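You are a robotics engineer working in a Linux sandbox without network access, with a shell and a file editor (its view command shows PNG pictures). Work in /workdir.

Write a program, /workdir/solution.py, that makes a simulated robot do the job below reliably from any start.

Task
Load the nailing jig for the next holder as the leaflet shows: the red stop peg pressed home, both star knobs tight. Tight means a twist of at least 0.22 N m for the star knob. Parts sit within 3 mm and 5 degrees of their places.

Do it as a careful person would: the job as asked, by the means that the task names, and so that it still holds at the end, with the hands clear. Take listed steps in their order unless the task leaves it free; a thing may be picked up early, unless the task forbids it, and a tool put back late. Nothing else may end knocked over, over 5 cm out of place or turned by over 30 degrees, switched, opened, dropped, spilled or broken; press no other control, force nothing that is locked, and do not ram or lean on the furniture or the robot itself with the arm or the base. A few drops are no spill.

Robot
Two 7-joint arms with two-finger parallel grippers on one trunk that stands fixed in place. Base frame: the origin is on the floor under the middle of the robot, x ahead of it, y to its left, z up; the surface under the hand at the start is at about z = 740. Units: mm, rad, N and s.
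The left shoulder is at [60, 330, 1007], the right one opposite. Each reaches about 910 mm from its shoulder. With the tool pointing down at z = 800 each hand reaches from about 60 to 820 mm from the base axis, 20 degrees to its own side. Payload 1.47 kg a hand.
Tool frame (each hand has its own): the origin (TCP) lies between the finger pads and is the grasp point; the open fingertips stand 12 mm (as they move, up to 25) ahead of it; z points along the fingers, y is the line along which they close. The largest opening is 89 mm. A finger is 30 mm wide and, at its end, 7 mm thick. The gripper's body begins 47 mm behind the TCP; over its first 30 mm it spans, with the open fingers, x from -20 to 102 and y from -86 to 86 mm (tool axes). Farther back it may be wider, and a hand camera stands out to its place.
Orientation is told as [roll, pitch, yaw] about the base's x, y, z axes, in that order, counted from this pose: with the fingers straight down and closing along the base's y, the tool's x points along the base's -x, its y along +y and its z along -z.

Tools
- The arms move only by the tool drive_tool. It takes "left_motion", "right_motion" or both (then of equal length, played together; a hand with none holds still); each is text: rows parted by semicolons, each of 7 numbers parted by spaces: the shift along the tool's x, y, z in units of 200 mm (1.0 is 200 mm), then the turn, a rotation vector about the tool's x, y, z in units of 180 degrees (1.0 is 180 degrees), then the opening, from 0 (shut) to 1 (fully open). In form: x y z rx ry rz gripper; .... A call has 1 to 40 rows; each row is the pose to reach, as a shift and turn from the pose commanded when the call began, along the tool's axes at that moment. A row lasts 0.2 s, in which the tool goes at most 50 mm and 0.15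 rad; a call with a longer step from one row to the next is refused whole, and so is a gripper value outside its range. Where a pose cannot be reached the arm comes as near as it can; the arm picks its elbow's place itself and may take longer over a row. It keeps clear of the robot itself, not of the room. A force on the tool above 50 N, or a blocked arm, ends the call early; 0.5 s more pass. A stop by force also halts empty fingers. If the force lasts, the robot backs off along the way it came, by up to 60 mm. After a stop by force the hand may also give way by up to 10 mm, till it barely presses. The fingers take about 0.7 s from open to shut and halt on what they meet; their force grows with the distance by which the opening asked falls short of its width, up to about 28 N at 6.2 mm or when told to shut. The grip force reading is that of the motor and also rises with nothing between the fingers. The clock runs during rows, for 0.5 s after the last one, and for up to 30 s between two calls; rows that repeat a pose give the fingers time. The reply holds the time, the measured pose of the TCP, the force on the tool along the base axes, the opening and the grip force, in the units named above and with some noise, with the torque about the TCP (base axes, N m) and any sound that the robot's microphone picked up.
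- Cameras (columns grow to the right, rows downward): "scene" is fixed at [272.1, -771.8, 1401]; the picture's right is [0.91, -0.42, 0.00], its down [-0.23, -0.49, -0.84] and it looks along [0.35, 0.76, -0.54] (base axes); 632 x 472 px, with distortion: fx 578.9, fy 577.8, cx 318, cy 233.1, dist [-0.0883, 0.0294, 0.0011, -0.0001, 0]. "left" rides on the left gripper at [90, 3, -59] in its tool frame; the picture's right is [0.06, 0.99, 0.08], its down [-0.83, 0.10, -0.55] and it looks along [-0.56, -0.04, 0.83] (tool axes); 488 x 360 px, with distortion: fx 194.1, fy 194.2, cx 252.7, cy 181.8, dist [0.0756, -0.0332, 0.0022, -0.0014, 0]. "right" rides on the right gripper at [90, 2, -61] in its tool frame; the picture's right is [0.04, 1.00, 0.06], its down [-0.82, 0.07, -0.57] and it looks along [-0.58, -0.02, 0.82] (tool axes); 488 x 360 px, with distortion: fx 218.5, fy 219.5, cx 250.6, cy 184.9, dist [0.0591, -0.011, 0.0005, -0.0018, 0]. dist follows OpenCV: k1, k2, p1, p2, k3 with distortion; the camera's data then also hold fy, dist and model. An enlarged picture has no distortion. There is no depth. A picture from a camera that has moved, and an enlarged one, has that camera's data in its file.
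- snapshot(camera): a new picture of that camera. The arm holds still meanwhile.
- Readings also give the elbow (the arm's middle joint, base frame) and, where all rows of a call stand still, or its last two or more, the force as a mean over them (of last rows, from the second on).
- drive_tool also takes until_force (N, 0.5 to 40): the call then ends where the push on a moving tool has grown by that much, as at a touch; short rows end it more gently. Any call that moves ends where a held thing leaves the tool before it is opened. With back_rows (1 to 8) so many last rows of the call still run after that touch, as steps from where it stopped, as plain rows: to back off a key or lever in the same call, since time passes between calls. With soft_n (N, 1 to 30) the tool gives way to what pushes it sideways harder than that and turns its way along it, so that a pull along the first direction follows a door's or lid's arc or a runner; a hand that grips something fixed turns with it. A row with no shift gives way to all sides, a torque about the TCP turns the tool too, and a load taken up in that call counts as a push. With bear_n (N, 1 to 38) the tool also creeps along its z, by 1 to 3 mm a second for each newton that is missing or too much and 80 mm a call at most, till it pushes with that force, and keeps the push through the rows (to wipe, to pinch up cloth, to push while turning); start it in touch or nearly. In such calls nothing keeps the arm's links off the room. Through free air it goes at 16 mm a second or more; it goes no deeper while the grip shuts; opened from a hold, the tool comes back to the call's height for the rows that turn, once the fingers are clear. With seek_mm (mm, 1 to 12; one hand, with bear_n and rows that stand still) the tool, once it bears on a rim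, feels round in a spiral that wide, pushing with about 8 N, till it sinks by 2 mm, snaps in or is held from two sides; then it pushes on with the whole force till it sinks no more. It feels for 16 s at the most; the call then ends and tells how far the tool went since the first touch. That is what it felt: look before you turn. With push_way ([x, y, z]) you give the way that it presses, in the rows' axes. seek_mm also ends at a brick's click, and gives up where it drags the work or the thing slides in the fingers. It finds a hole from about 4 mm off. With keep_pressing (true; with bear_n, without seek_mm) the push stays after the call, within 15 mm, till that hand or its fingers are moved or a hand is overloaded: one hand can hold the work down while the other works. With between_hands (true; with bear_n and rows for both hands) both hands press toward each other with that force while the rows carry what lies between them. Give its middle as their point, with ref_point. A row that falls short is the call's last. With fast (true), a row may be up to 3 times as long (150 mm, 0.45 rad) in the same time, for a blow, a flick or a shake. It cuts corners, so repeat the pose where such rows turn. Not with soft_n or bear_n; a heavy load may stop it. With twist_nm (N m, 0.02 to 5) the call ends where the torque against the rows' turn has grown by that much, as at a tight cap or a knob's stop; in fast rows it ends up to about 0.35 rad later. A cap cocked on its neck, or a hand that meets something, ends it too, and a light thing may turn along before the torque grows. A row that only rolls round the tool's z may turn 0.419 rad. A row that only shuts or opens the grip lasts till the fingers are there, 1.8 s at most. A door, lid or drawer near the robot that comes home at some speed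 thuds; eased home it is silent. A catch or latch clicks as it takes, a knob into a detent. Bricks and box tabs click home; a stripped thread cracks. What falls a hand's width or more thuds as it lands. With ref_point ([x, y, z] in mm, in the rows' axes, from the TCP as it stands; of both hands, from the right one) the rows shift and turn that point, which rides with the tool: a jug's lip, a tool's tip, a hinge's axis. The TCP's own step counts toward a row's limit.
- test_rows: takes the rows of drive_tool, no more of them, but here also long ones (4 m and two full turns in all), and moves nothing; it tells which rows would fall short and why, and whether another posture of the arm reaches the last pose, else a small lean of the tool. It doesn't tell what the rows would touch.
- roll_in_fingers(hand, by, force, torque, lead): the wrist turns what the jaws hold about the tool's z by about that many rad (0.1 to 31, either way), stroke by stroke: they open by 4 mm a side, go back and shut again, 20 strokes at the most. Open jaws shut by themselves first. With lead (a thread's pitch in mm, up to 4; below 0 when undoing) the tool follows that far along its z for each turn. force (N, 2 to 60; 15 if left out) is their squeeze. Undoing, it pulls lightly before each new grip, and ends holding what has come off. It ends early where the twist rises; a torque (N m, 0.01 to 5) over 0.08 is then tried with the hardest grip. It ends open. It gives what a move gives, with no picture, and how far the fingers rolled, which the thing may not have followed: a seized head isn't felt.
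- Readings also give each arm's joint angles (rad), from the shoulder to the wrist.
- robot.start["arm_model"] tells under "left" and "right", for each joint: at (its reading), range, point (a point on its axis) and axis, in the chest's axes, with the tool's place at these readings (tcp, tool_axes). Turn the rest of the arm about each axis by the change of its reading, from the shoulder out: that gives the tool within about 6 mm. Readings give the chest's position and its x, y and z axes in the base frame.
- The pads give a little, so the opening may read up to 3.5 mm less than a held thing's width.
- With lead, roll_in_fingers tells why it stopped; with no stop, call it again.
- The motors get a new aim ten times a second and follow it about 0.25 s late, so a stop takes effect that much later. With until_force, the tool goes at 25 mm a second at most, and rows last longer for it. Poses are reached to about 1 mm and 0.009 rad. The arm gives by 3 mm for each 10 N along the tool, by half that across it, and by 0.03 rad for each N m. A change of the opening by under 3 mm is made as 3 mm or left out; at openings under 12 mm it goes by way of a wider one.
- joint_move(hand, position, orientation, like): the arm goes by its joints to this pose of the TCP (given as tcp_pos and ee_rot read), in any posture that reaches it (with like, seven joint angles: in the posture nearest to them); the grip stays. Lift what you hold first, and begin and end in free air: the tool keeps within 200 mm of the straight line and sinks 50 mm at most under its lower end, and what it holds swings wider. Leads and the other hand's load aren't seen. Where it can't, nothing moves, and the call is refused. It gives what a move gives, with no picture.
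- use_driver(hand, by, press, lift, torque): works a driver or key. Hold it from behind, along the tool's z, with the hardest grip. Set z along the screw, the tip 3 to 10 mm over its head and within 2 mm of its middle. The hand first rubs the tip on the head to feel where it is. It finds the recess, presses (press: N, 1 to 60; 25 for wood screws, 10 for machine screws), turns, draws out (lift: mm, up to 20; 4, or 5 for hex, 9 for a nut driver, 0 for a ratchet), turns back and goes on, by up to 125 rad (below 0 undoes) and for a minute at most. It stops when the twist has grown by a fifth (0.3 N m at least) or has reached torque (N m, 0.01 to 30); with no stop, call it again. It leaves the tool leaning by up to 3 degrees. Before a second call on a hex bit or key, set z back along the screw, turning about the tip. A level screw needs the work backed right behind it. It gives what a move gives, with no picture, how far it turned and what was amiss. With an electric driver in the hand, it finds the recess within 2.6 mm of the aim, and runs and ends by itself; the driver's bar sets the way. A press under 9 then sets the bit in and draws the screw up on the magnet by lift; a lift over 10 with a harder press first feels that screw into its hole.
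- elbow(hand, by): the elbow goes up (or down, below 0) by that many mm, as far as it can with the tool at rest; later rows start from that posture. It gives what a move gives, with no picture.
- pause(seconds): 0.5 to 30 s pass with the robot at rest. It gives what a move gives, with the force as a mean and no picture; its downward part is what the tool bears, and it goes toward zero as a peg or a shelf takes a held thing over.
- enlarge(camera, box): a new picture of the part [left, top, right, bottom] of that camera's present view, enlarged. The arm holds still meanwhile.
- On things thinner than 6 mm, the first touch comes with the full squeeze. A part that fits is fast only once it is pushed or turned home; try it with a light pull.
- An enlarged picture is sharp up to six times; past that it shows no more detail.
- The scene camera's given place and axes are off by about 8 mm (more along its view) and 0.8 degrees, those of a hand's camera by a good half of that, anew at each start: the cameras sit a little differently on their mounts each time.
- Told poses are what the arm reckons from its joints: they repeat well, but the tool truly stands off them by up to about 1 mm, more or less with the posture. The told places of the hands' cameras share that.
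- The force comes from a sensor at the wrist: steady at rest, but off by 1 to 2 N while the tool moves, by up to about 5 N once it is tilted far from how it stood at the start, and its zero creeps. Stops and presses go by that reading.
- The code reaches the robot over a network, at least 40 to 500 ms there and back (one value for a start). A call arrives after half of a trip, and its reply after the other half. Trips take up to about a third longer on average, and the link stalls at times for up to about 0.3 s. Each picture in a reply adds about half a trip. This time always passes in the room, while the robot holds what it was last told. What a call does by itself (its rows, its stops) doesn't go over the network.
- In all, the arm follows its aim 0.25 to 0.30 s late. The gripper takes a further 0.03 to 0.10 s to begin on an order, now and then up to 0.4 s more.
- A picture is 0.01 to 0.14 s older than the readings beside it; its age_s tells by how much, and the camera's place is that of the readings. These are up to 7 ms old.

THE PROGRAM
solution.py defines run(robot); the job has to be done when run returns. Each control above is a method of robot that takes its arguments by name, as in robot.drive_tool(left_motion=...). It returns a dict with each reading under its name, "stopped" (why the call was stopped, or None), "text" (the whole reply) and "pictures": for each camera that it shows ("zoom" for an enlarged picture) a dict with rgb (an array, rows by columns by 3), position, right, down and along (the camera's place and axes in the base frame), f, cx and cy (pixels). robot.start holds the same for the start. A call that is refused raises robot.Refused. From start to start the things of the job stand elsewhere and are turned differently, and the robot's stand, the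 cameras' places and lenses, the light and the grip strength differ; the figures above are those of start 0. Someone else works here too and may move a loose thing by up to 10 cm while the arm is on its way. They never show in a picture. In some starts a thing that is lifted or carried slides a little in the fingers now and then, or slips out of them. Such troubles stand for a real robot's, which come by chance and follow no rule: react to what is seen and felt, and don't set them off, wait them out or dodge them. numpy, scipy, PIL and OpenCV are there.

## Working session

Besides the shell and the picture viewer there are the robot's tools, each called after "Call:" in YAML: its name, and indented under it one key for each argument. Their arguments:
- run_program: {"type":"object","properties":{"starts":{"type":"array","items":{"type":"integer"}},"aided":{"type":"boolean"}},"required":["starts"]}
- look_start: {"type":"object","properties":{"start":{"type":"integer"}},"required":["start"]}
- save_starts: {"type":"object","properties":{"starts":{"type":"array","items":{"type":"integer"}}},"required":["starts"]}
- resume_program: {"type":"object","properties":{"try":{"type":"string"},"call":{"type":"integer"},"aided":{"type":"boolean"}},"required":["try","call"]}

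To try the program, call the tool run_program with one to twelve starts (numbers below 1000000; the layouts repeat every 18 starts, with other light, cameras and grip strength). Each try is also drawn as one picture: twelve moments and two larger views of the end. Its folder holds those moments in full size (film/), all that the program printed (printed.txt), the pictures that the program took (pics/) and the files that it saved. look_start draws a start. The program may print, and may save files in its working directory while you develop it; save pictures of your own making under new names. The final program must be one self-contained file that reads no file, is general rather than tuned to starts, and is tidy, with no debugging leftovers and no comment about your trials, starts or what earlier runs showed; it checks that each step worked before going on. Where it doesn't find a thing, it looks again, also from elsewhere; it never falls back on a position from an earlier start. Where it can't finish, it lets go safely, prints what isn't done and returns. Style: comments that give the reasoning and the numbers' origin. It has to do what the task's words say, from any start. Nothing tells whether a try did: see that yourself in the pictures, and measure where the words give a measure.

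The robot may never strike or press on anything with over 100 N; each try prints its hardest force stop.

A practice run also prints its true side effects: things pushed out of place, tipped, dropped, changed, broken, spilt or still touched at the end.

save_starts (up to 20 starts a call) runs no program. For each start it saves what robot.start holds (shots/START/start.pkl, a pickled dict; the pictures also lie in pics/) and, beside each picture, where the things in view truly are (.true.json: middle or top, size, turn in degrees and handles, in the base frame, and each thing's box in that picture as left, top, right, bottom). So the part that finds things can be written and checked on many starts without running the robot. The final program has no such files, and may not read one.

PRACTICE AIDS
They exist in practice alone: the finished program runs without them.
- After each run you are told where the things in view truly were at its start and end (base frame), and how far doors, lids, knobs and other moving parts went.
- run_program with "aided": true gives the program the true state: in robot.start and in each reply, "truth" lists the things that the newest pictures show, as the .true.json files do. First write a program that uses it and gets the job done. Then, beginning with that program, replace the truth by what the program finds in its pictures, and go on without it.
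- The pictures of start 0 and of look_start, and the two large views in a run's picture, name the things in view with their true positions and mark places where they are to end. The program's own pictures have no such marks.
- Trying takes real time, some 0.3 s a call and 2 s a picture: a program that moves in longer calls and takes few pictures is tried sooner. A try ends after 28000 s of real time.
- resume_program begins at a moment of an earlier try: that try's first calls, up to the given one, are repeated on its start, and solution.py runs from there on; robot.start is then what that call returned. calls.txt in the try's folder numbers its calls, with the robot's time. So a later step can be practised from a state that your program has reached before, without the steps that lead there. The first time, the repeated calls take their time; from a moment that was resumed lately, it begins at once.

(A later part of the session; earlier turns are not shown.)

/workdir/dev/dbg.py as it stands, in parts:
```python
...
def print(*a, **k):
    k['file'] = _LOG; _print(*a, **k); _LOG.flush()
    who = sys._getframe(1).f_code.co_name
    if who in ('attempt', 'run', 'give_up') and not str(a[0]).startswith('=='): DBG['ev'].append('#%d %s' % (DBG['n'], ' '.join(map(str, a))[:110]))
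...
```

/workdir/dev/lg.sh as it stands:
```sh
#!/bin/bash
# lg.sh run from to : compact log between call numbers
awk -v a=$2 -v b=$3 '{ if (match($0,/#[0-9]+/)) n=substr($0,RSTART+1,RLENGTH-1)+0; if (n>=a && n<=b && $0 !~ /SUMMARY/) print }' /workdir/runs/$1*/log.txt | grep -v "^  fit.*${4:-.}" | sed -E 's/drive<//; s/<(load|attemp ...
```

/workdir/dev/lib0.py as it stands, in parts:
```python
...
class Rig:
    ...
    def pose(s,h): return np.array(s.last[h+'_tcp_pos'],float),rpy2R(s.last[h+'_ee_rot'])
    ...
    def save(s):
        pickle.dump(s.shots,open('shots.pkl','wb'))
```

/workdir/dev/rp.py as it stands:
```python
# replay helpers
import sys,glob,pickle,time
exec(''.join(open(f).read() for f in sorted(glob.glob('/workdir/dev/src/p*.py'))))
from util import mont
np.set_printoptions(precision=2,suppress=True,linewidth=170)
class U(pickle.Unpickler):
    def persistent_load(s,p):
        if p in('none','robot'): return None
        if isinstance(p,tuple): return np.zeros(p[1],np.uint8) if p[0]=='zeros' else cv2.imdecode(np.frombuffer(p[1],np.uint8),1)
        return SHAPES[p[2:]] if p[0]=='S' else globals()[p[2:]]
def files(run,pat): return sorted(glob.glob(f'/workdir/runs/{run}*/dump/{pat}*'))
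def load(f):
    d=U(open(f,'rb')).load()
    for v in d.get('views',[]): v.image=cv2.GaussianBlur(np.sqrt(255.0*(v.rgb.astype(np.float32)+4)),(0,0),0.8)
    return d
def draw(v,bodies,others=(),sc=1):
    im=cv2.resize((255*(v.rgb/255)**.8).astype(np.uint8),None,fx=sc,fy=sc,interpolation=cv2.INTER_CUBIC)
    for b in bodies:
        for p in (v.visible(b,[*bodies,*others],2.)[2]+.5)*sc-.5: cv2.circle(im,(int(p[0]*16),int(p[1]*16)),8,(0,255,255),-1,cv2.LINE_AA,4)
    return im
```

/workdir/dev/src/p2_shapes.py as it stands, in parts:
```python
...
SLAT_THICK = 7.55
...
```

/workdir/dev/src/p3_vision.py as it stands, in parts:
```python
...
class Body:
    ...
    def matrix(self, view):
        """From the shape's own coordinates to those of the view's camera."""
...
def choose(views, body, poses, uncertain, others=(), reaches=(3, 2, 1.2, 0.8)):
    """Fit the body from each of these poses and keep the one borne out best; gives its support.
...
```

View /workdir/runs/021_start13/film.png

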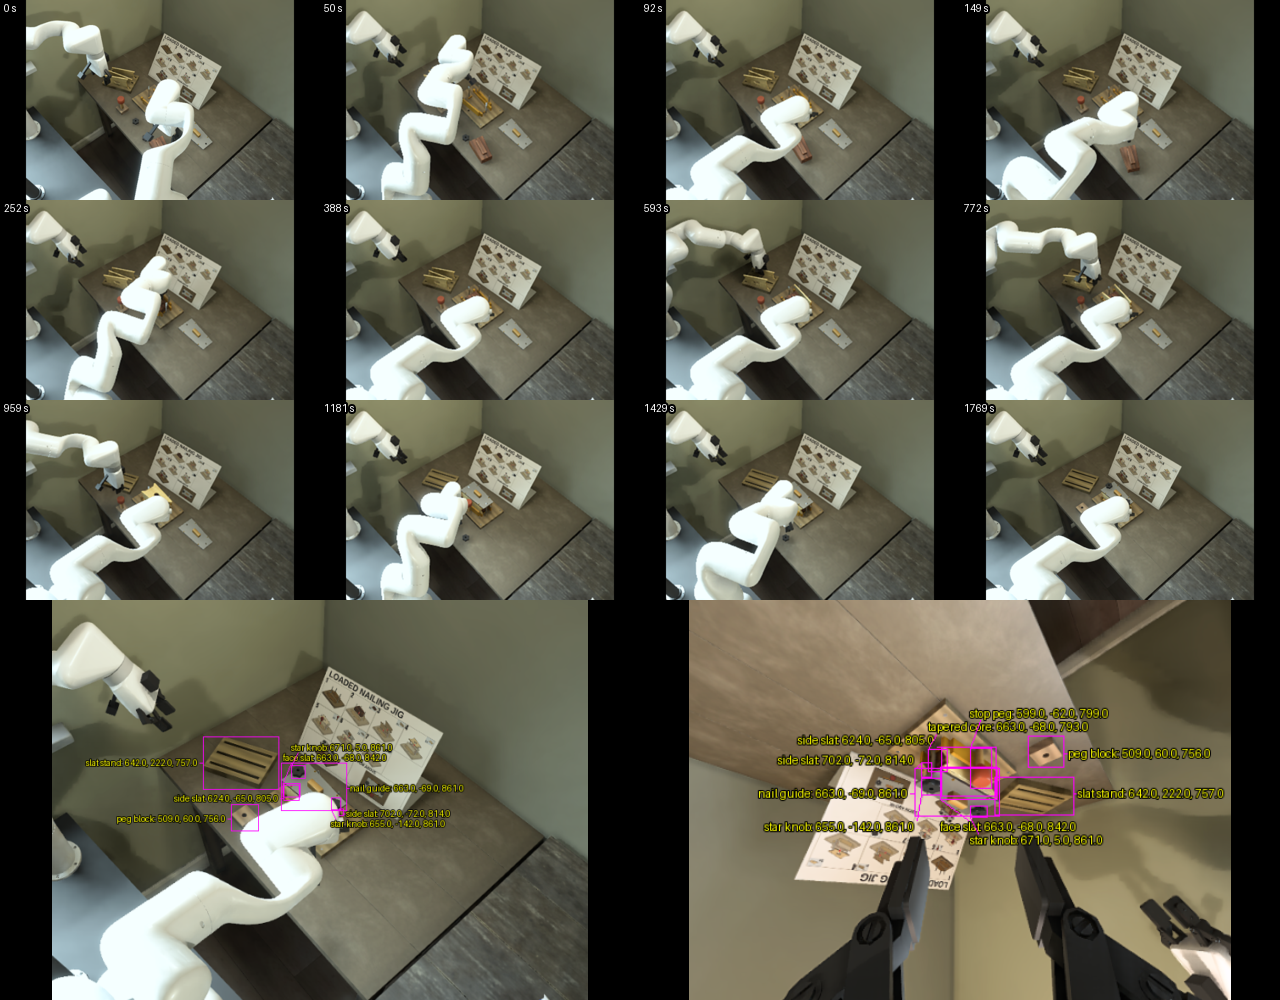

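```bash
cd /workdir/dev; for s in 16 1 2; do echo "--- $s"; grep -n "== step\|EXAMINE\|Could not\|see #.*scour\|see #.*sight side\|WAY" ../runs/021_start$s/log.txt | grep -v SUMMARY | sed -n '/step 2/,$p' | cut -c1-170 | head -40; done
```

```text
--- 16
98:== step 2 seat the far side slat call #114 cpu 24
99:  WAY straight ('left', 'cost 0.0', 'w 7.1 op 31.1', 'tips', array([0.3, 4.2, 0. ]), 'tilt 13 yaw -118') cpu 1.9
100:  WAY straight None cpu 7.4
107:  see #123 sight side 0.75 at [662.7 268.6 775.6] yaw -117.9 moved [4.79 1.13 0.44] [-0.12  0.09  0.34] ov/123_sight_side_30.jpg
109:  see #126 sight side 0.80 at [662.3 268.6 774.1] yaw -117.9 moved [ 0.31 -1.46  0.29] [0.15 0.03 0.02] ov/126_sight_side_31.jpg
116:  WAY placing ('left', 'cost 0.0', 'w 7.1 op 23.1', 'tips', array([0.3, 4.2, 0. ]), 'tilt 20 yaw -94') cpu 0.1
122:Could not seat the far side slat: it is not in the fingers as it was.
124:== step 2 seat the far side slat call #139 cpu 34
125:  WAY placing ('left', 'cost 0.0', 'w 7.1 op 23.1', 'tips', array([0.3, 4.2, 0. ]), 'tilt 20 yaw -94') cpu 0.1
142:  EXAMINE #158 far side slat (array([ 0.72,  0.28, -0.56]), '0.5')
143:== step 3 seat the near side slat call #158 cpu 37
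144:  WAY straight ('left', 'cost 0.6', 'w 7.1 op 17.1', 'tips', array([0.6, 9.2, 0. ]), 'tilt 7 yaw -118') cpu 0.2
150:  see #166 sight side 0.73 at [699.2 250.4 775.5] yaw -117.8 moved [4.03 1.22 1.86] [-1.84  0.07  0.4 ] ov/166_sight_side_36.jpg
152:  see #169 sight side 0.56 at [698.5 250.  775.4] yaw -117.9 moved [ 0.73 -0.08  0.42] [-0.14 -0.08 -0.01] ov/169_sight_side_37.jpg
159:Could not seat the near side slat: it has slipped out of the fingers.
162:== step 3 seat the near side slat call #177 cpu 38
170:  see #189 scour side 0.47 at [901.2 170.1 766.8] yaw 84.1 moved [901.23 170.07 766.8 ] [-41.46 -33.08  79.91] ov/189_scour_side_38.jpg
171:  see #191 sight side 0.45 at [906.3 164.6 765.3] yaw 84.1 moved [-4.82 -2.45 -5.35] [ 0.05 -0.13 -0.05] ov/191_sight_side_39.jpg
177:  EXAMINE #197 far side slat (array([ 0.88,  0.63, -0.39]), '0.4')
181:  EXAMINE #201 core (array([-0.55,  0.45,  0.04]), '0.3')
182:  WAY straight None cpu 0.1
183:  WAY roundabout None cpu 2.3
184:Could not seat the near side slat: no hand can get at it.
187:== step 3 seat the near side slat call #203 cpu 45
188:Could not seat the near side slat: a pose is out of the left arm's reach.
191:== step 3 seat the near side slat call #205 cpu 45
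192:Could not seat the near side slat: a pose is out of the left arm's reach.
195:== step 3 seat the near side slat call #207 cpu 45
196:Could not seat the near side slat: a pose is out of the left arm's reach.
199:== step 3 seat the near side slat call #209 cpu 45
200:Could not seat the near side slat: a pose is out of the left arm's reach.
--- 1
93:== step 2 seat the far side slat call #104 cpu 20
94:  WAY straight ('left', 'cost 0.6', 'w 7.2 op 23.2', 'tips', array([0.6, 9.7, 0. ]), 'tilt 4 yaw -69') cpu 0.3
95:  WAY straight ('left', 'cost 0.0', 'w 7.2 op 31.2', 'tips', array([0.3, 4.7, 0. ]), 'tilt 7 yaw 111') cpu 0.2
102:  see #113 sight side 0.85 at [635.5 318.6 775.4] yaw 110.6 moved [-0.94 -0.21  0.22] [0.8  0.04 0.14] ov/113_sight_side_30.jpg
104:  see #116 sight side 0.79 at [635.6 318.3 775.5] yaw 110.4 moved [-0.28  0.08  0.  ] [-0.16 -0.17  0.18] ov/116_sight_side_31.jpg
111:Could not seat the far side slat: it has slipped out of the fingers.
114:== step 2 seat the far side slat call #124 cpu 21
122:  see #136 scour side 0.61 at [668.4 332.5 758.3] yaw 107.3 moved [668.4  332.47 758.29] [ 19.89  31.15 103.51] ov/136_scour_side_32.jpg
123:  see #138 sight side 0.87 at [668.1 332.4 758.5] yaw 107.5 moved [0.07 0.39 0.03] [-0.26 -0.08  0.31] ov/138_sight_side_33.jpg
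129:  EXAMINE #144 core (array([0.21, 0.41, 0.15]), '0.1')
130:  WAY straight None cpu 2.3
131:  WAY roundabout None cpu 4.8
132:Could not seat the far side slat: no hand can get at it.
135:== step 2 seat the far side slat call #146 cpu 33
143:  see #158 scour side 0.59 at [667.9 331.9 758.3] yaw 107.5 moved [667.9  331.85 758.28] [ -95.09 -128.35   36.34] ov/158_scour_side_35.jpg
144:  see #160 sight side 0.76 at [669.6 332.4 754.2] yaw 107.6 moved [0.21 3.59 2.67] [ 0.55  0.25 -0.29] ov/160_sight_side_36.jpg
145:  WAY straight None cpu 2.4
146:  WAY roundabout None cpu 4.8
147:Could not seat the far side slat: no hand can get at it.
150:== step 2 seat the far side slat call #162 cpu 43
157:  see #173 scour side 0.61 at [668.1 331.9 758.3] yaw 107.5 moved [668.11 331.92 758.31] [ -95.13 -128.36   36.35] ov/173_scour_side_37.jpg
158:  see #175 sight side 0.83 at [668.  332.1 758.3] yaw 107.5 moved [ 0.21 -0.03  0.07] [ 1.59  0.07 -0.11] ov/175_sight_side_38.jpg
159:  WAY straight None cpu 2.4
160:  WAY roundabout None cpu 5.1
161:Could not seat the far side slat: no hand can get at it.
164:== step 2 seat the far side slat call #177 cpu 54
171:  see #188 scour side 0.40 at [666.1 335.3 760.2] yaw 107.6 moved [666.05 335.33 760.21] [ -94.4  -127.91   36.8 ] ov/188_scour_side_39.jpg
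172:  see #190 sight side 0.78 at [667.4 331.9 758.5] yaw 107.4 moved [-3.64  1.18  1.44] [-0.37 -0.26  0.37] ov/190_sight_side_40.jpg
173:  WAY straight None cpu 2.1
174:  WAY roundabout None cpu 4.5
175:Could not seat the far side slat: no hand can get at it.
178:== step 2 seat the far side slat call #192 cpu 63
185:  see #203 scour side 0.59 at [668.1 331.8 758.1] yaw 107.4 moved [668.11 331.79 758.12] [ -95.22 -128.34   36.44] ov/203_scour_side_41.jpg
186:  see #205 sight side 0.82 at [667.9 332.2 758.1] yaw 107.6 moved [ 0.43 -0.1   0.03] [ 1.54  0.31 -0.42] ov/205_sight_side_42.jpg
187:  WAY straight None cpu 2.6
188:  WAY roundabout None cpu 4.9
189:Could not seat the far side slat: no hand can get at it.
--- 2
92:== step 2 seat the far side slat call #103 cpu 20
93:  WAY straight ('left', 'cost 0.0', 'w 7.4 op 31.4', 'tips', array([0.3, 5.3, 0. ]), 'tilt 7 yaw -86') cpu 0.2
94:  WAY straight ('left', 'cost 0.6', 'w 7.4 op 17.4', 'tips', array([ 0.6, 10.3,  0. ]), 'tilt 7 yaw -86') cpu 0.3
101:  see #112 sight side 0.68 at [538.7 292.9 779.2] yaw -86.4 moved [-0.84  0.11 -0.11] [-0.05 -0.09 -0.12] ov/112_sight_side_30.jpg
103:  see #115 sight side 0.83 at [538.4 292.5 779.3] yaw -86.5 moved [0.34 0.09 0.28] [ 0.24 -0.06  0.02] ov/115_sight_side_31.jpg
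110:Could not seat the far side slat: it has slipped out of the fingers.
113:== step 2 seat the far side slat call #123 cpu 21
121:  see #135 scour side 0.68 at [536.3 288.3 778.5] yaw -85.7 moved [536.32 288.26 778.55] [-73.25  72.54 -59.78] ov/135_scour_side_32.jpg
122:  see #137 sight side 0.76 at [538.4 292.5 774.2] yaw -85.8 moved [-3.78  4.33  2.87] [1.58 0.04 0.11] ov/137_sight_side_33.jpg
128:  EXAMINE #143 core (array([0.24, 0.23, 0.2 ]), '0.1')
129:  WAY straight ('left', 'cost 0.2', 'w 7.4 op 31.4', 'tips', array([ 0.3, -5.3,  0. ]), 'tilt 9 yaw -86') cpu 0.2
135:  see #151 sight side 0.62 at [536.8 292.3 778.9] yaw -85.9 moved [-0.2  -4.57 -1.98] [ 0.66  0.15 -0.71] ov/151_sight_side_35.jpg
137:  see #154 sight side 0.69 at [536.3 291.7 779. ] yaw -86.1 moved [ 0.47 -0.08 -0.52] [ 0.1   0.27 -0.11] ov/154_sight_side_36.jpg
142:  WAY placing ('left', 'cost 0.2', 'w 7.4 op 23.4', 'tips', array([ 0.3, -5.3,  0. ]), 'tilt 0 yaw -94') cpu 0.1
160:  EXAMINE #178 far side slat (array([2.  , 0.6 , 0.23]), '0.3')
161:== step 3 seat the near side slat call #178 cpu 28
162:  WAY straight ('left', 'cost 0.6', 'w 7.4 op 17.4', 'tips', array([ 0.6, 10.3,  0. ]), 'tilt 7 yaw -86') cpu 0.2
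168:  see #186 sight side 0.68 at [579.3 294.6 778.2] yaw -85.6 moved [ 0.03 -1.03  3.44] [-0.94  0.75  0.61] ov/186_sight_side_40.jpg
170:  see #189 sight side 0.81 at [578.8 294.6 778.4] yaw -85.5 moved [-0.09  0.13  0.52] [0.45 0.13 0.  ] ov/189_sight_side_41.jpg
177:Could not seat the near side slat: it has slipped out of the fingers.
180:== step 3 seat the near side slat call #197 cpu 29
187:  see #208 scour side 0.65 at [557.3 293.9 771.3] yaw -81.7 moved [557.31 293.93 771.28] [-135.68  117.32   -1.21] ov/208_scour_side_42.jpg
188:  see #210 sight side 0.69 at [556.9 293.1 773.1] yaw -81.7 moved [ 0.79  0.51 -1.8 ] [-1.46 -0.08 -0.05] ov/210_sight_side_43.jpg
194:  EXAMINE #216 far side slat (array([2.43, 0.68, 0.26]), '0.4')
198:  EXAMINE #220 far side slat (array([2.42, 0.77, 0.37]), '0.5')
199:Could not seat the near side slat: the far side slat is not in its seat.
202:== step 2 seat the far side slat call #222 cpu 34
203:  WAY straight None cpu 0.1
204:  WAY straight ('left', 'cost 0.8', 'w 7.4 op 31.4', 'tips', array([ 0.3, -5.3,  0. ]), 'tilt 1 yaw -94') cpu 0.2
210:  see #230 sight side 0.67 at [693.8   8.4 807.1] yaw -94.0 moved [ 0.44  0.2  -0.31] [-0.05  0.18 -0.11] ov/230_sight_side_46.jpg
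212:  see #233 sight side 0.84 at [693.7   8.5 807.2] yaw -93.9 moved [-0.04 -0.14 -0.09] [-0.16 -0.14 -0.08] ov/233_sight_side_47.jpg
217:  WAY placing ('left', 'cost 0.8', 'w 7.4 op 23.4', 'tips', array([ 0.3, -5.3,  0. ]), 'tilt 0 yaw -94') cpu 0.1
235:  EXAMINE #257 far side slat (array([ 0.1 ,  0.42, -0.61]), '0.5')
236:== step 3 seat the near side slat call #257 cpu 37
237:  WAY straight None cpu 0.1
238:  WAY roundabout None cpu 2.9
239:Could not seat the near side slat: no hand can get at it.
242:== step 3 seat the near side slat call #259 cpu 40
249:  see #270 scour side 0.64 at [557.2 294.  771.2] yaw -81.7 moved [557.16 293.98 771.18] [  0.47  -0.59 -81.7 ] ov/270_scour_side_51.jpg
250:  see #272 sight side 0.81 at [557.  293.8 772. ] yaw -81.6 moved [ 0.14 -0.14  0.82] [-0.37  0.3   0.1 ] ov/272_sight_side_52.jpg
```

```bash
cd /workdir/dev; python - <<'E'
from PIL import Image
import glob
fs=[glob.glob('../runs/021_start16/ov/189_scour*')[0],glob.glob('../runs/021_start16/ov/138_measure*')[0],glob.glob('../runs/021_start1/ov/136_scour*')[0],glob.glob('../runs/021_start2/ov/208_scour*')[0]]
o=Image.new('RGB',(1952,360*4))
for k,f in enumerate(fs): o.paste(Image.open(f),(0,360*k))
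o.save('a.png')
E
./lg.sh 021_start16 114 158 | cut -c1-180
```

```text
 see #114 examine core 0.51 at [688.1 6.7 759.5] yaw -89.1 moved [-0.38 -0.23 0.19] [0.06 -0.06 -0.04] 
 EXAMINE #114 core (array([-0.59, 0.39, 0.1]), '0.3')
== step 2 seat the far side slat call #114 cpu 24
 WAY straight ('left', 'cost 0.0', 'w 7.1 op 31.1', 'tips', array([0.3, 4.2, 0.]), 'tilt 13 yaw -118') cpu 1.9
 WAY straight None cpu 7.4
 #115 t180 r go<travel<park [684.5 3.1 900.7] yaw -89.1 tilt 0.9 F [-0.2 -0.2 -0.3] op 44.3 
 #116 t184 r swing<travel<park<pick [450.3 -250. 1070.2] yaw 44.8 tilt 28.1 F [0.1 -0.5 0.] op 44.3 
 #117 t186 l swing<travel<pick<_dpick [671.8 283.9 892.5] yaw -118.0 tilt 13.0 F [0.2 0.2 -0.2] op 88.7 
 #118 t188 l open_to<pick<_dpick [671.7 284.1 891.8] yaw -117.9 tilt 12.8 F [0.3 0.1 -0.4] op 30.7 
 #119 t192 l go<size_up<pick [600. 321.8 903.8] yaw -117.8 tilt 12.8 F [0.4 0.2 0.1] op 30.7 uf8 
 #121 t194 l go<size_up<pick [671.2 283.1 892.1] yaw -117.9 tilt 12.8 F [0.3 0.1 -0.4] op 30.7 
 see #123 sight side 0.75 at [662.7 268.6 775.6] yaw -117.9 moved [4.79 1.13 0.44] [-0.12 0.09 0.34] 
 #124 t197 l go<take<pick [668.8 280.2 837.8] yaw -117.9 tilt 12.9 F [0.5 0.2 -0.3] op 30.7 uf5 
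 see #126 sight side 0.80 at [662.3 268.6 774.1] yaw -117.9 moved [0.31 -1.46 0.29] [0.15 0.03 0.02] 
 #127 t198 l go<take<pick [667.8 279. 831.7] yaw -117.9 tilt 13.3 F [0.1 0.1 -0.4] op 30.7 uf5 
 #128 t202 l feel<take<pick [664.5 272.8 802.4] yaw -117.9 tilt 13.3 F [0.4 -0.1 -0.3] op 30.7 uf5 
 #129 t203 l open_to<take<pick [664.8 273.6 802.4] yaw -117.9 tilt 13.3 F [0.3 0.3 -0.3] op 7.1 
 #130 t206 l go<pick<_dpick [664.9 273.2 842.2] yaw -117.9 tilt 13.3 F [0.1 0. -0.9] op 7.1 uf35 
 #131 t207 l open_to<_dpick<fetch [664.9 273.1 842.2] yaw -117.9 tilt 13.3 F [0.1 0. -0.5] op 11.2 
 #132 t208 l open_to<_dpick<fetch [664.9 273.1 842.1] yaw -117.9 tilt 13.3 F [0. 0. -0.4] op 7.1 
 WAY placing ('left', 'cost 0.0', 'w 7.1 op 23.1', 'tips', array([0.3, 4.2, 0.]), 'tilt 20 yaw -94') cpu 0.1
 #133 t210 l go<travel<visit [664.7 272.9 931.9] yaw -117.8 tilt 13.3 F [0.1 0. -0.7] op 7.1 
 #134 t212 l swing<travel<visit<lower [720.2 16.1 939.6] yaw -94.0 tilt 19.6 F [0. -0.6 -0.6] op 7.1 
 see #138 measure side 0.24 at [720. 11.5 903.9] yaw -93.9 moved [-4.51 -8.01 -0.11] [-0.11 0.05 -13.66] 
Could not seat the far side slat: it is not in the fingers as it was.
 #139 t215 l recover<run [720.2 16.4 939.6] yaw -93.9 tilt 19.8 F [0.3 0.1 -0.8] op 7.1 {'seconds': 1.5} 
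== step 2 seat the far side slat call #139 cpu 34
 WAY placing ('left', 'cost 0.0', 'w 7.1 op 23.1', 'tips', array([0.3, 4.2, 0.]), 'tilt 20 yaw -94') cpu 0.1
 #140 t216 l go<travel<visit [716.7 18.7 946.4] yaw -93.9 tilt 19.8 F [-0.1 0.5 0.1] op 7.1 
 #141 t217 l swing<travel<visit<lower [720. 15.3 945.7] yaw -94.1 tilt 19.9 F [0.2 0.1 -0.8] op 7.1 
 see #145 measure side 0.58 at [720.2 5.3 896.5] yaw -94.1 moved [7.48 -12.35 -0.59] [0.21 -0.09 13.73] 
 #146 t222 l go<lower [722.8 14.9 888.7] yaw -94.1 tilt 20.4 F [0.1 0.3 -0.7] op 7.1 uf5 
 see #150 measure side 0.56 at [722.9 4.3 839.2] yaw -94.0 moved [0.15 -0.37 0.02] [-0.03 0.03 -0.14] 
 #151 t225 l go<lower [722.6 14.7 889.7] yaw -94.1 tilt 20.4 F [0.3 0. -0.5] op 7.1 uf5 
 #152 t231 l feel<lower [722.8 15.2 852.5] yaw -94.1 tilt 20.4 F [0. -0.1 0.2] op 7.1 uf5 r28 TOUCH
 #153 t232 l open_to<release [722.8 15.2 852.4] yaw -94.1 tilt 20.4 F [0. 0.1 -0.2] op 23.2 
 #154 t234 l go<release [723.6 29.5 889.4] yaw -94.1 tilt 20.4 F [0. 0.1 -0.1] op 23.2 
 see #158 examine side 0.65 at [723.1 3.8 802.3] yaw -94.0 moved [0.62 -0.75 -0.3] [0.2 0.06 0.41] 
 EXAMINE #158 far side slat (array([0.72, 0.28, -0.56]), '0.5')
== step 3 seat the near side slat call #158 cpu 37
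 WAY straight ('left', 'cost 0.6', 'w 7.1 op 17.1', 'tips', array([0.6, 9.2, 0.]), 'tilt 7 yaw -118') cpu 0.2
```

View /workdir/dev/a.png

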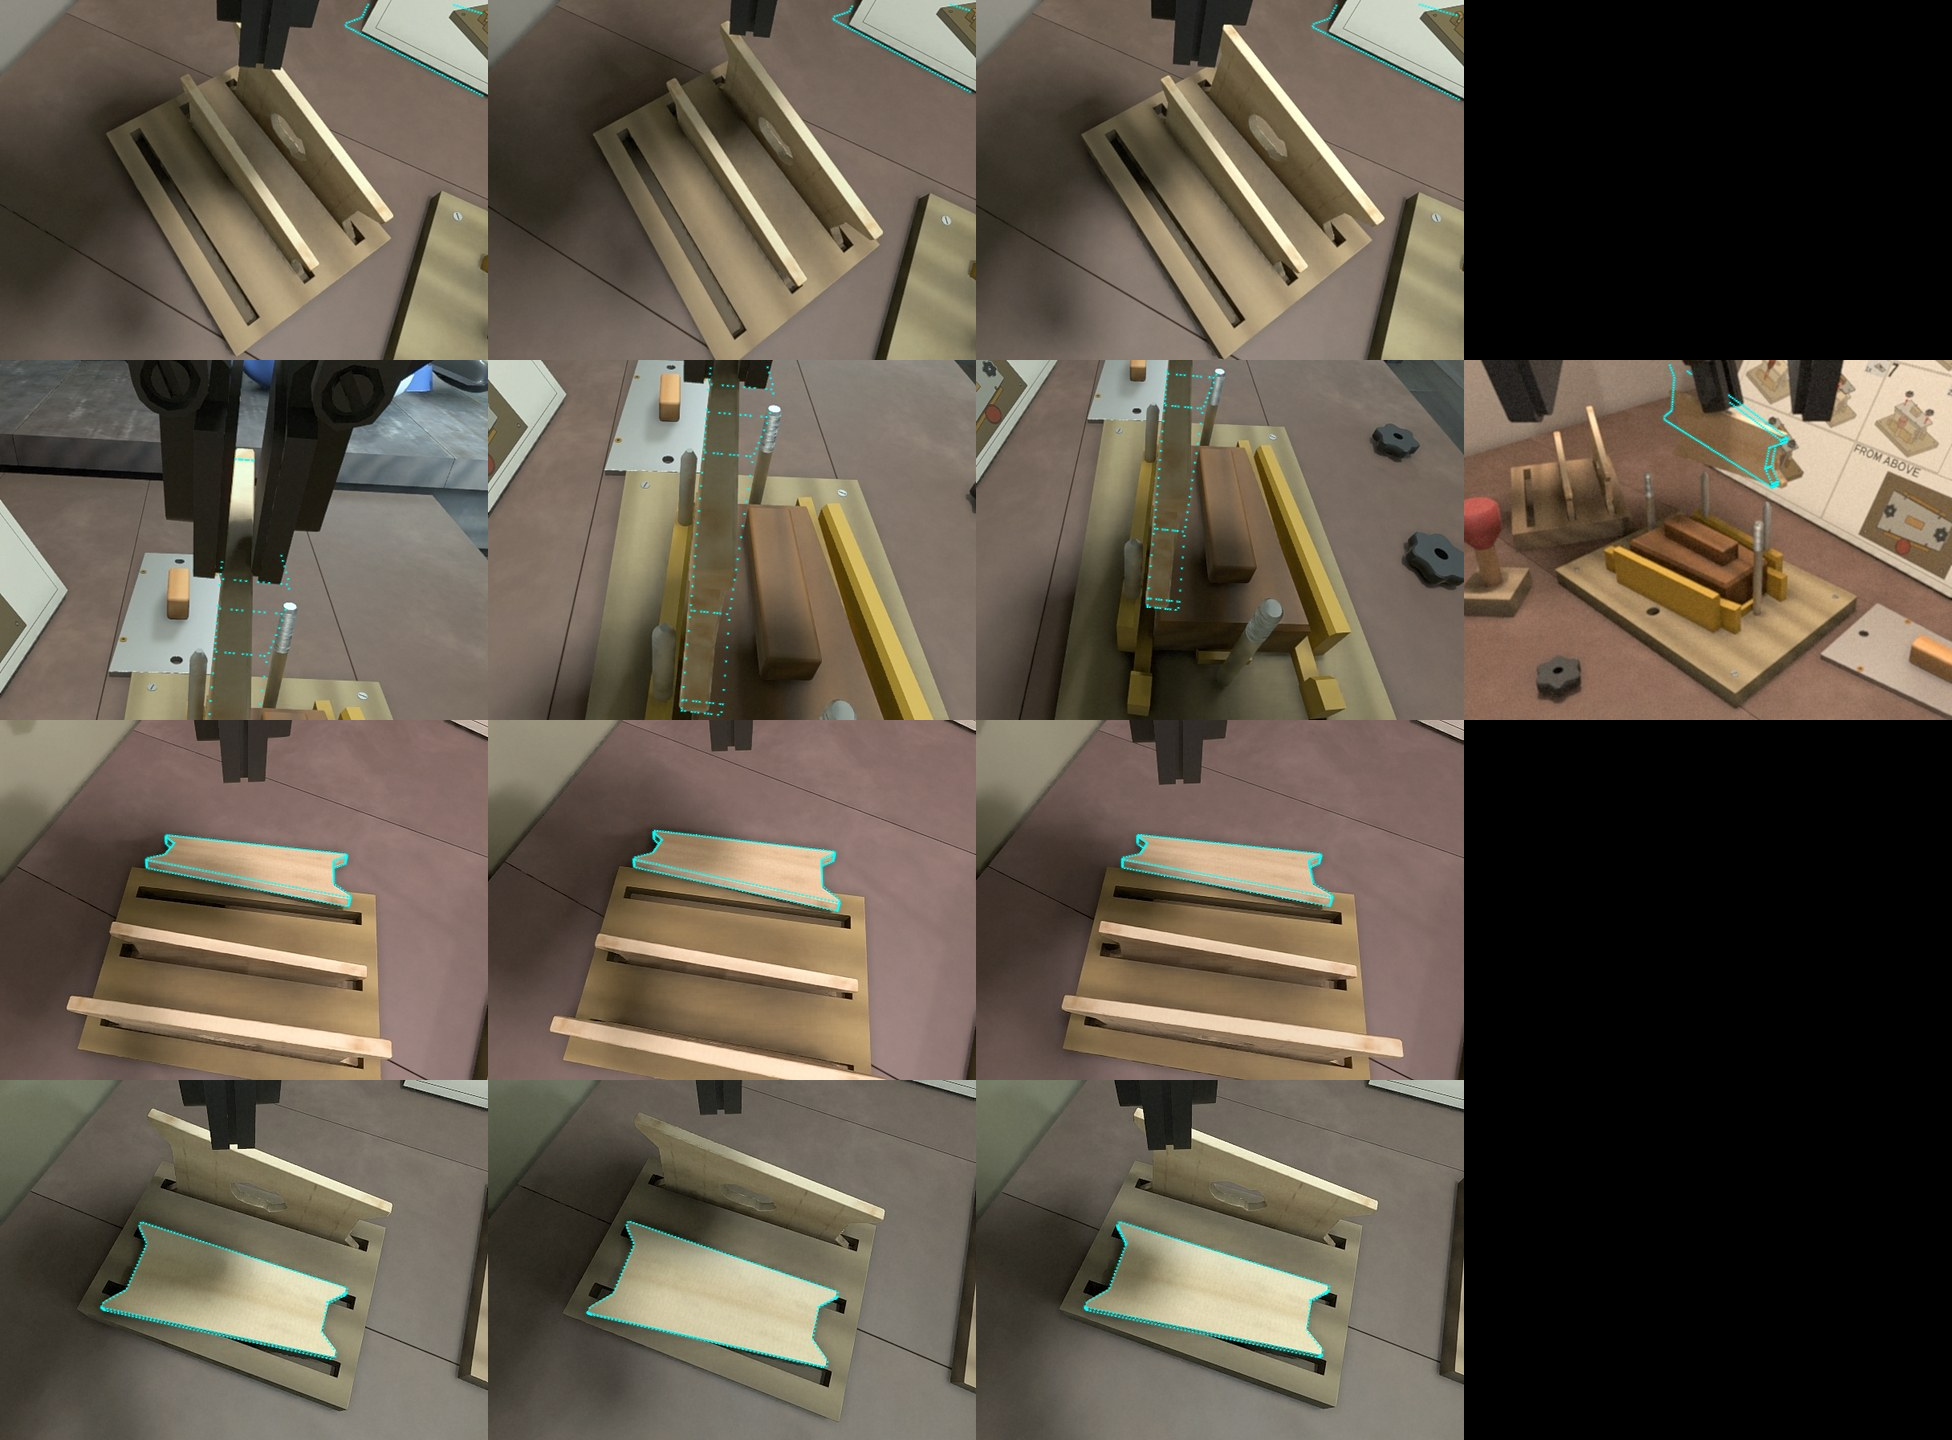

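```bash
cd /workdir; ls runs | head -12; ls runs/001*/pics runs/002*/pics 2>/dev/null | grep png | head -40; ls runs/001* | head
```

```text
002_start0
003_start0
004_start0
005_start0
006_start1
007_start0
007_start10
007_start11
007_start12
007_start2
007_start3
007_start4
001_zoom.png
002_zoom.png
003_zoom.png
004_zoom.png
005_zoom.png
006_zoom.png
007_zoom.png
008_zoom.png
009_zoom.pngls: cannot access 'runs/001*': No such file or directory
```

```bash
cd /workdir; ls; ls start0/pics; python - <<'E'
from PIL import Image
import glob
fs=sorted(glob.glob('runs/002_start0/pics/*.png'))+sorted(glob.glob('runs/003_start0/pics/*.png'))[:7]
print(fs)
o=Image.new('RGB',(1952,360*4))
for k,f in enumerate(fs[:16]): o.paste(Image.open(f).resize((488,360)),(488*(k%4),360*(k//4)))
o.save('dev/a.png')
E
```

```text
__pycache__
dev
pics
runs
shots
solution.py
start0
000_left.json
000_left.png
000_right.json
000_right.png
000_scene.json
000_scene.png
['runs/002_start0/pics/001_zoom.png', 'runs/002_start0/pics/002_zoom.png', 'runs/002_start0/pics/003_zoom.png', 'runs/002_start0/pics/004_zoom.png', 'runs/002_start0/pics/005_zoom.png', 'runs/002_start0/pics/006_zoom.png', 'runs/002_start0/pics/007_zoom.png', 'runs/002_start0/pics/008_zoom.png', 'runs/002_start0/pics/009_zoom.png']
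```

View /workdir/dev/a.png

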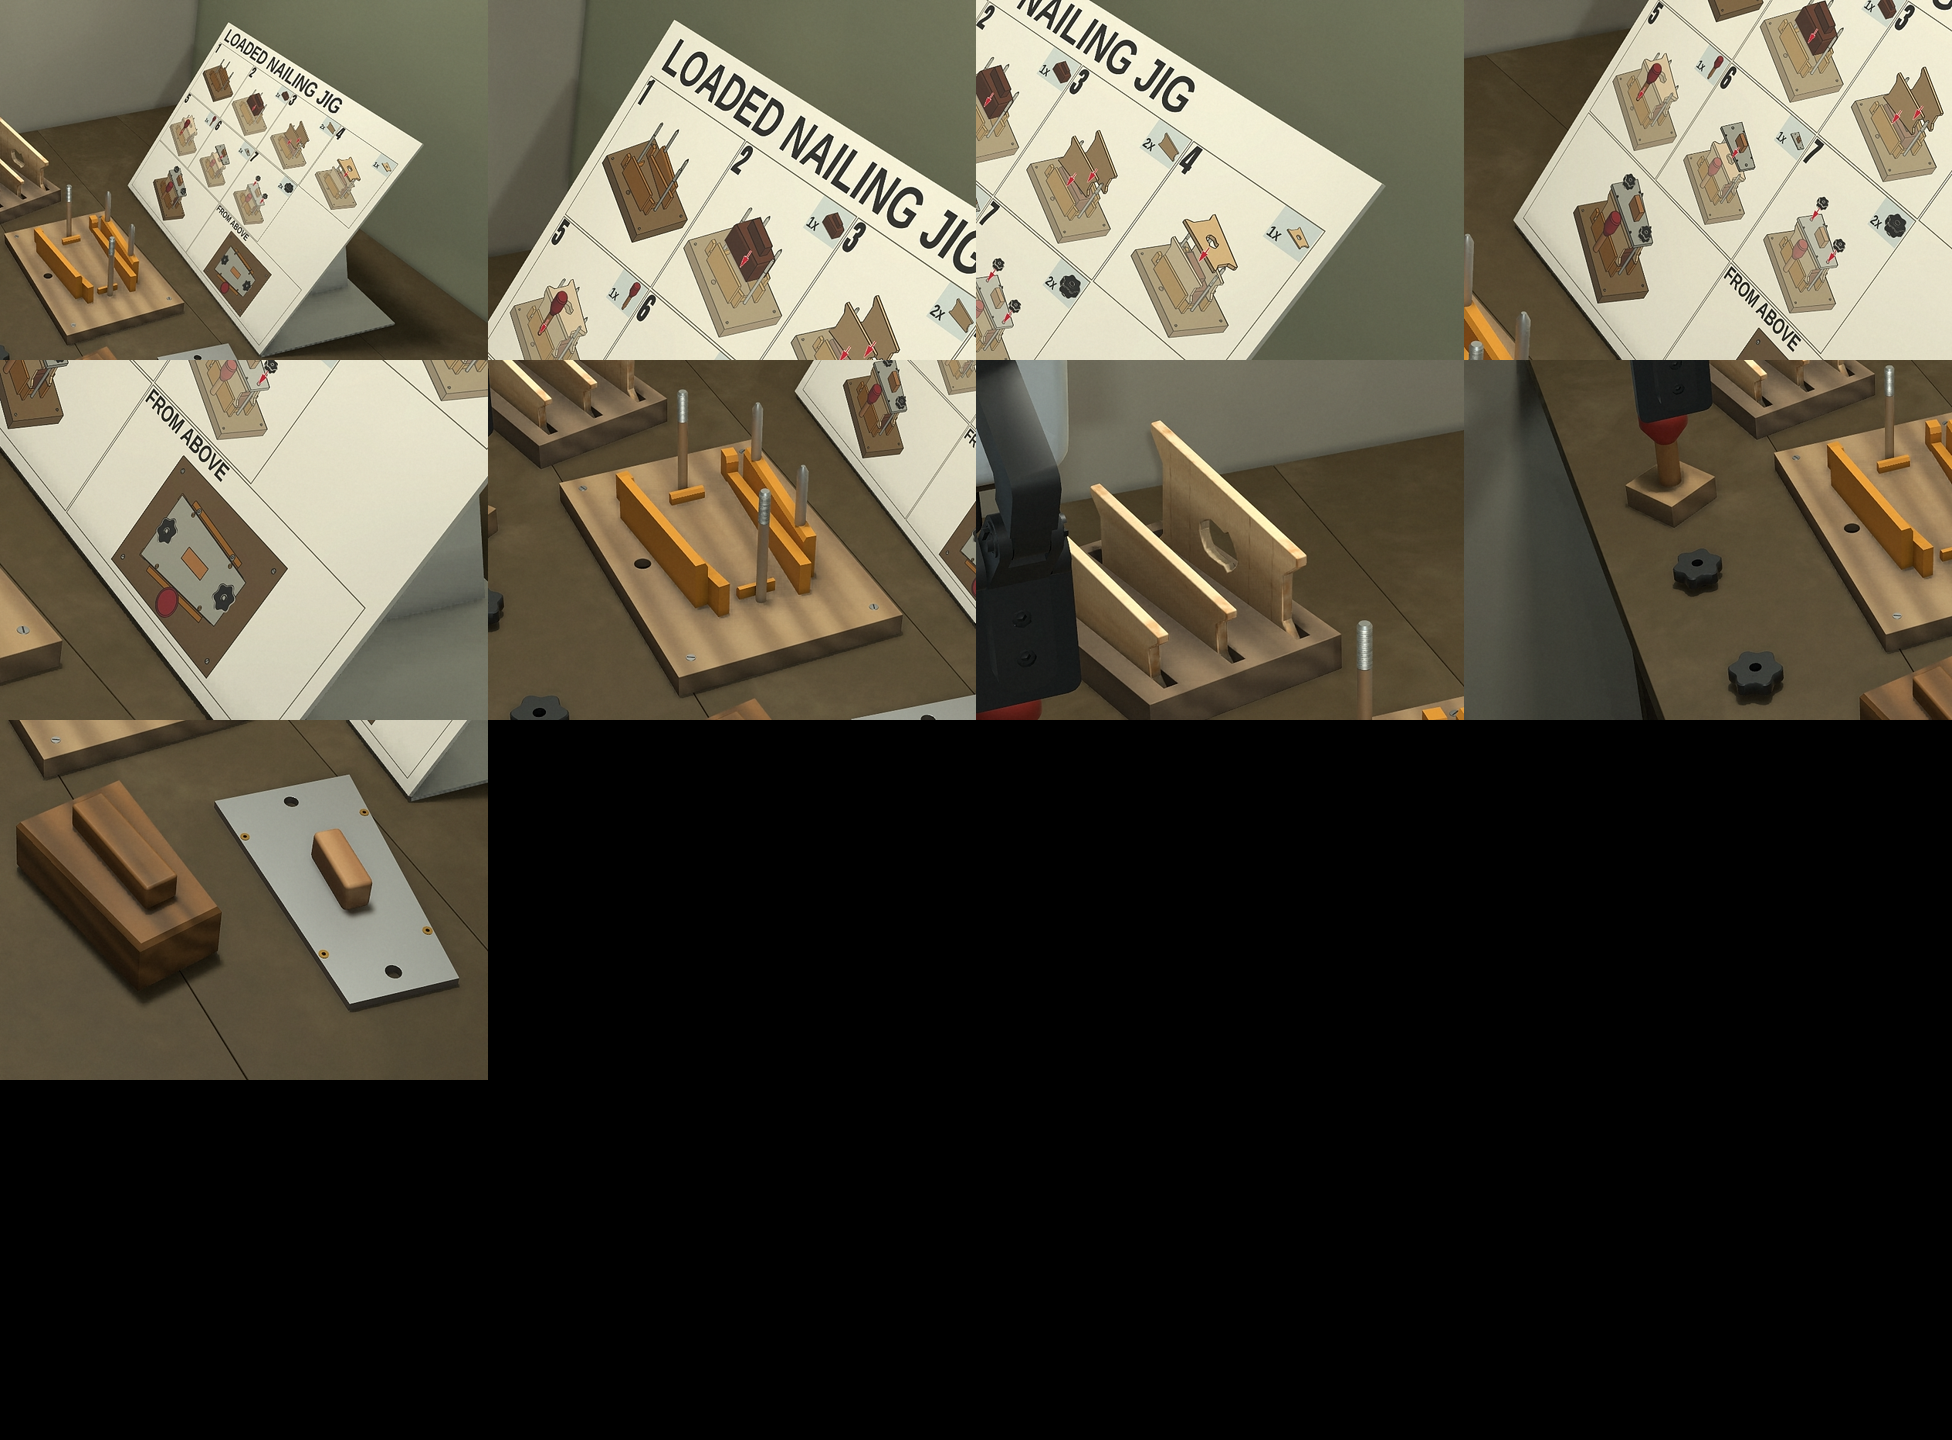

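```bash
cd /workdir/dev; cat > e.py <<'E'
from rp import *
ims=[]
for run in ['019_start0','019_start5','019_start14','019_start15','019_start16','019_start17']:
    f=files(run,'*examine_face*')[0]; d=load(f); b=d['body']
    choose(d['views'],b,d['poses'][:2],d['uncertain'],d['others'])
    v=d['views'][2]
    T=b.matrix(v); up=np.sign(b.pose[2,2])
    c=.25
    H=v.lens@(T@np.c_[[c,0,0,0],[0,-c*up,0,0],[-80,50*up,up*SLAT_THICK/2,1]])[:3]
    im=cv2.warpPerspective(v.rgb,H,(640,400),flags=cv2.INTER_CUBIC|cv2.WARP_INVERSE_MAP)
    cv2.line(im,(0,200),(640,200),(0,0,255),1)
    ims.append(im)
from PIL import Image
Image.fromarray(np.concatenate([np.concatenate(ims[:3],1),np.concatenate(ims[3:],1)])).save('a.png')
E
python e.py
```

```text
(no output)
```

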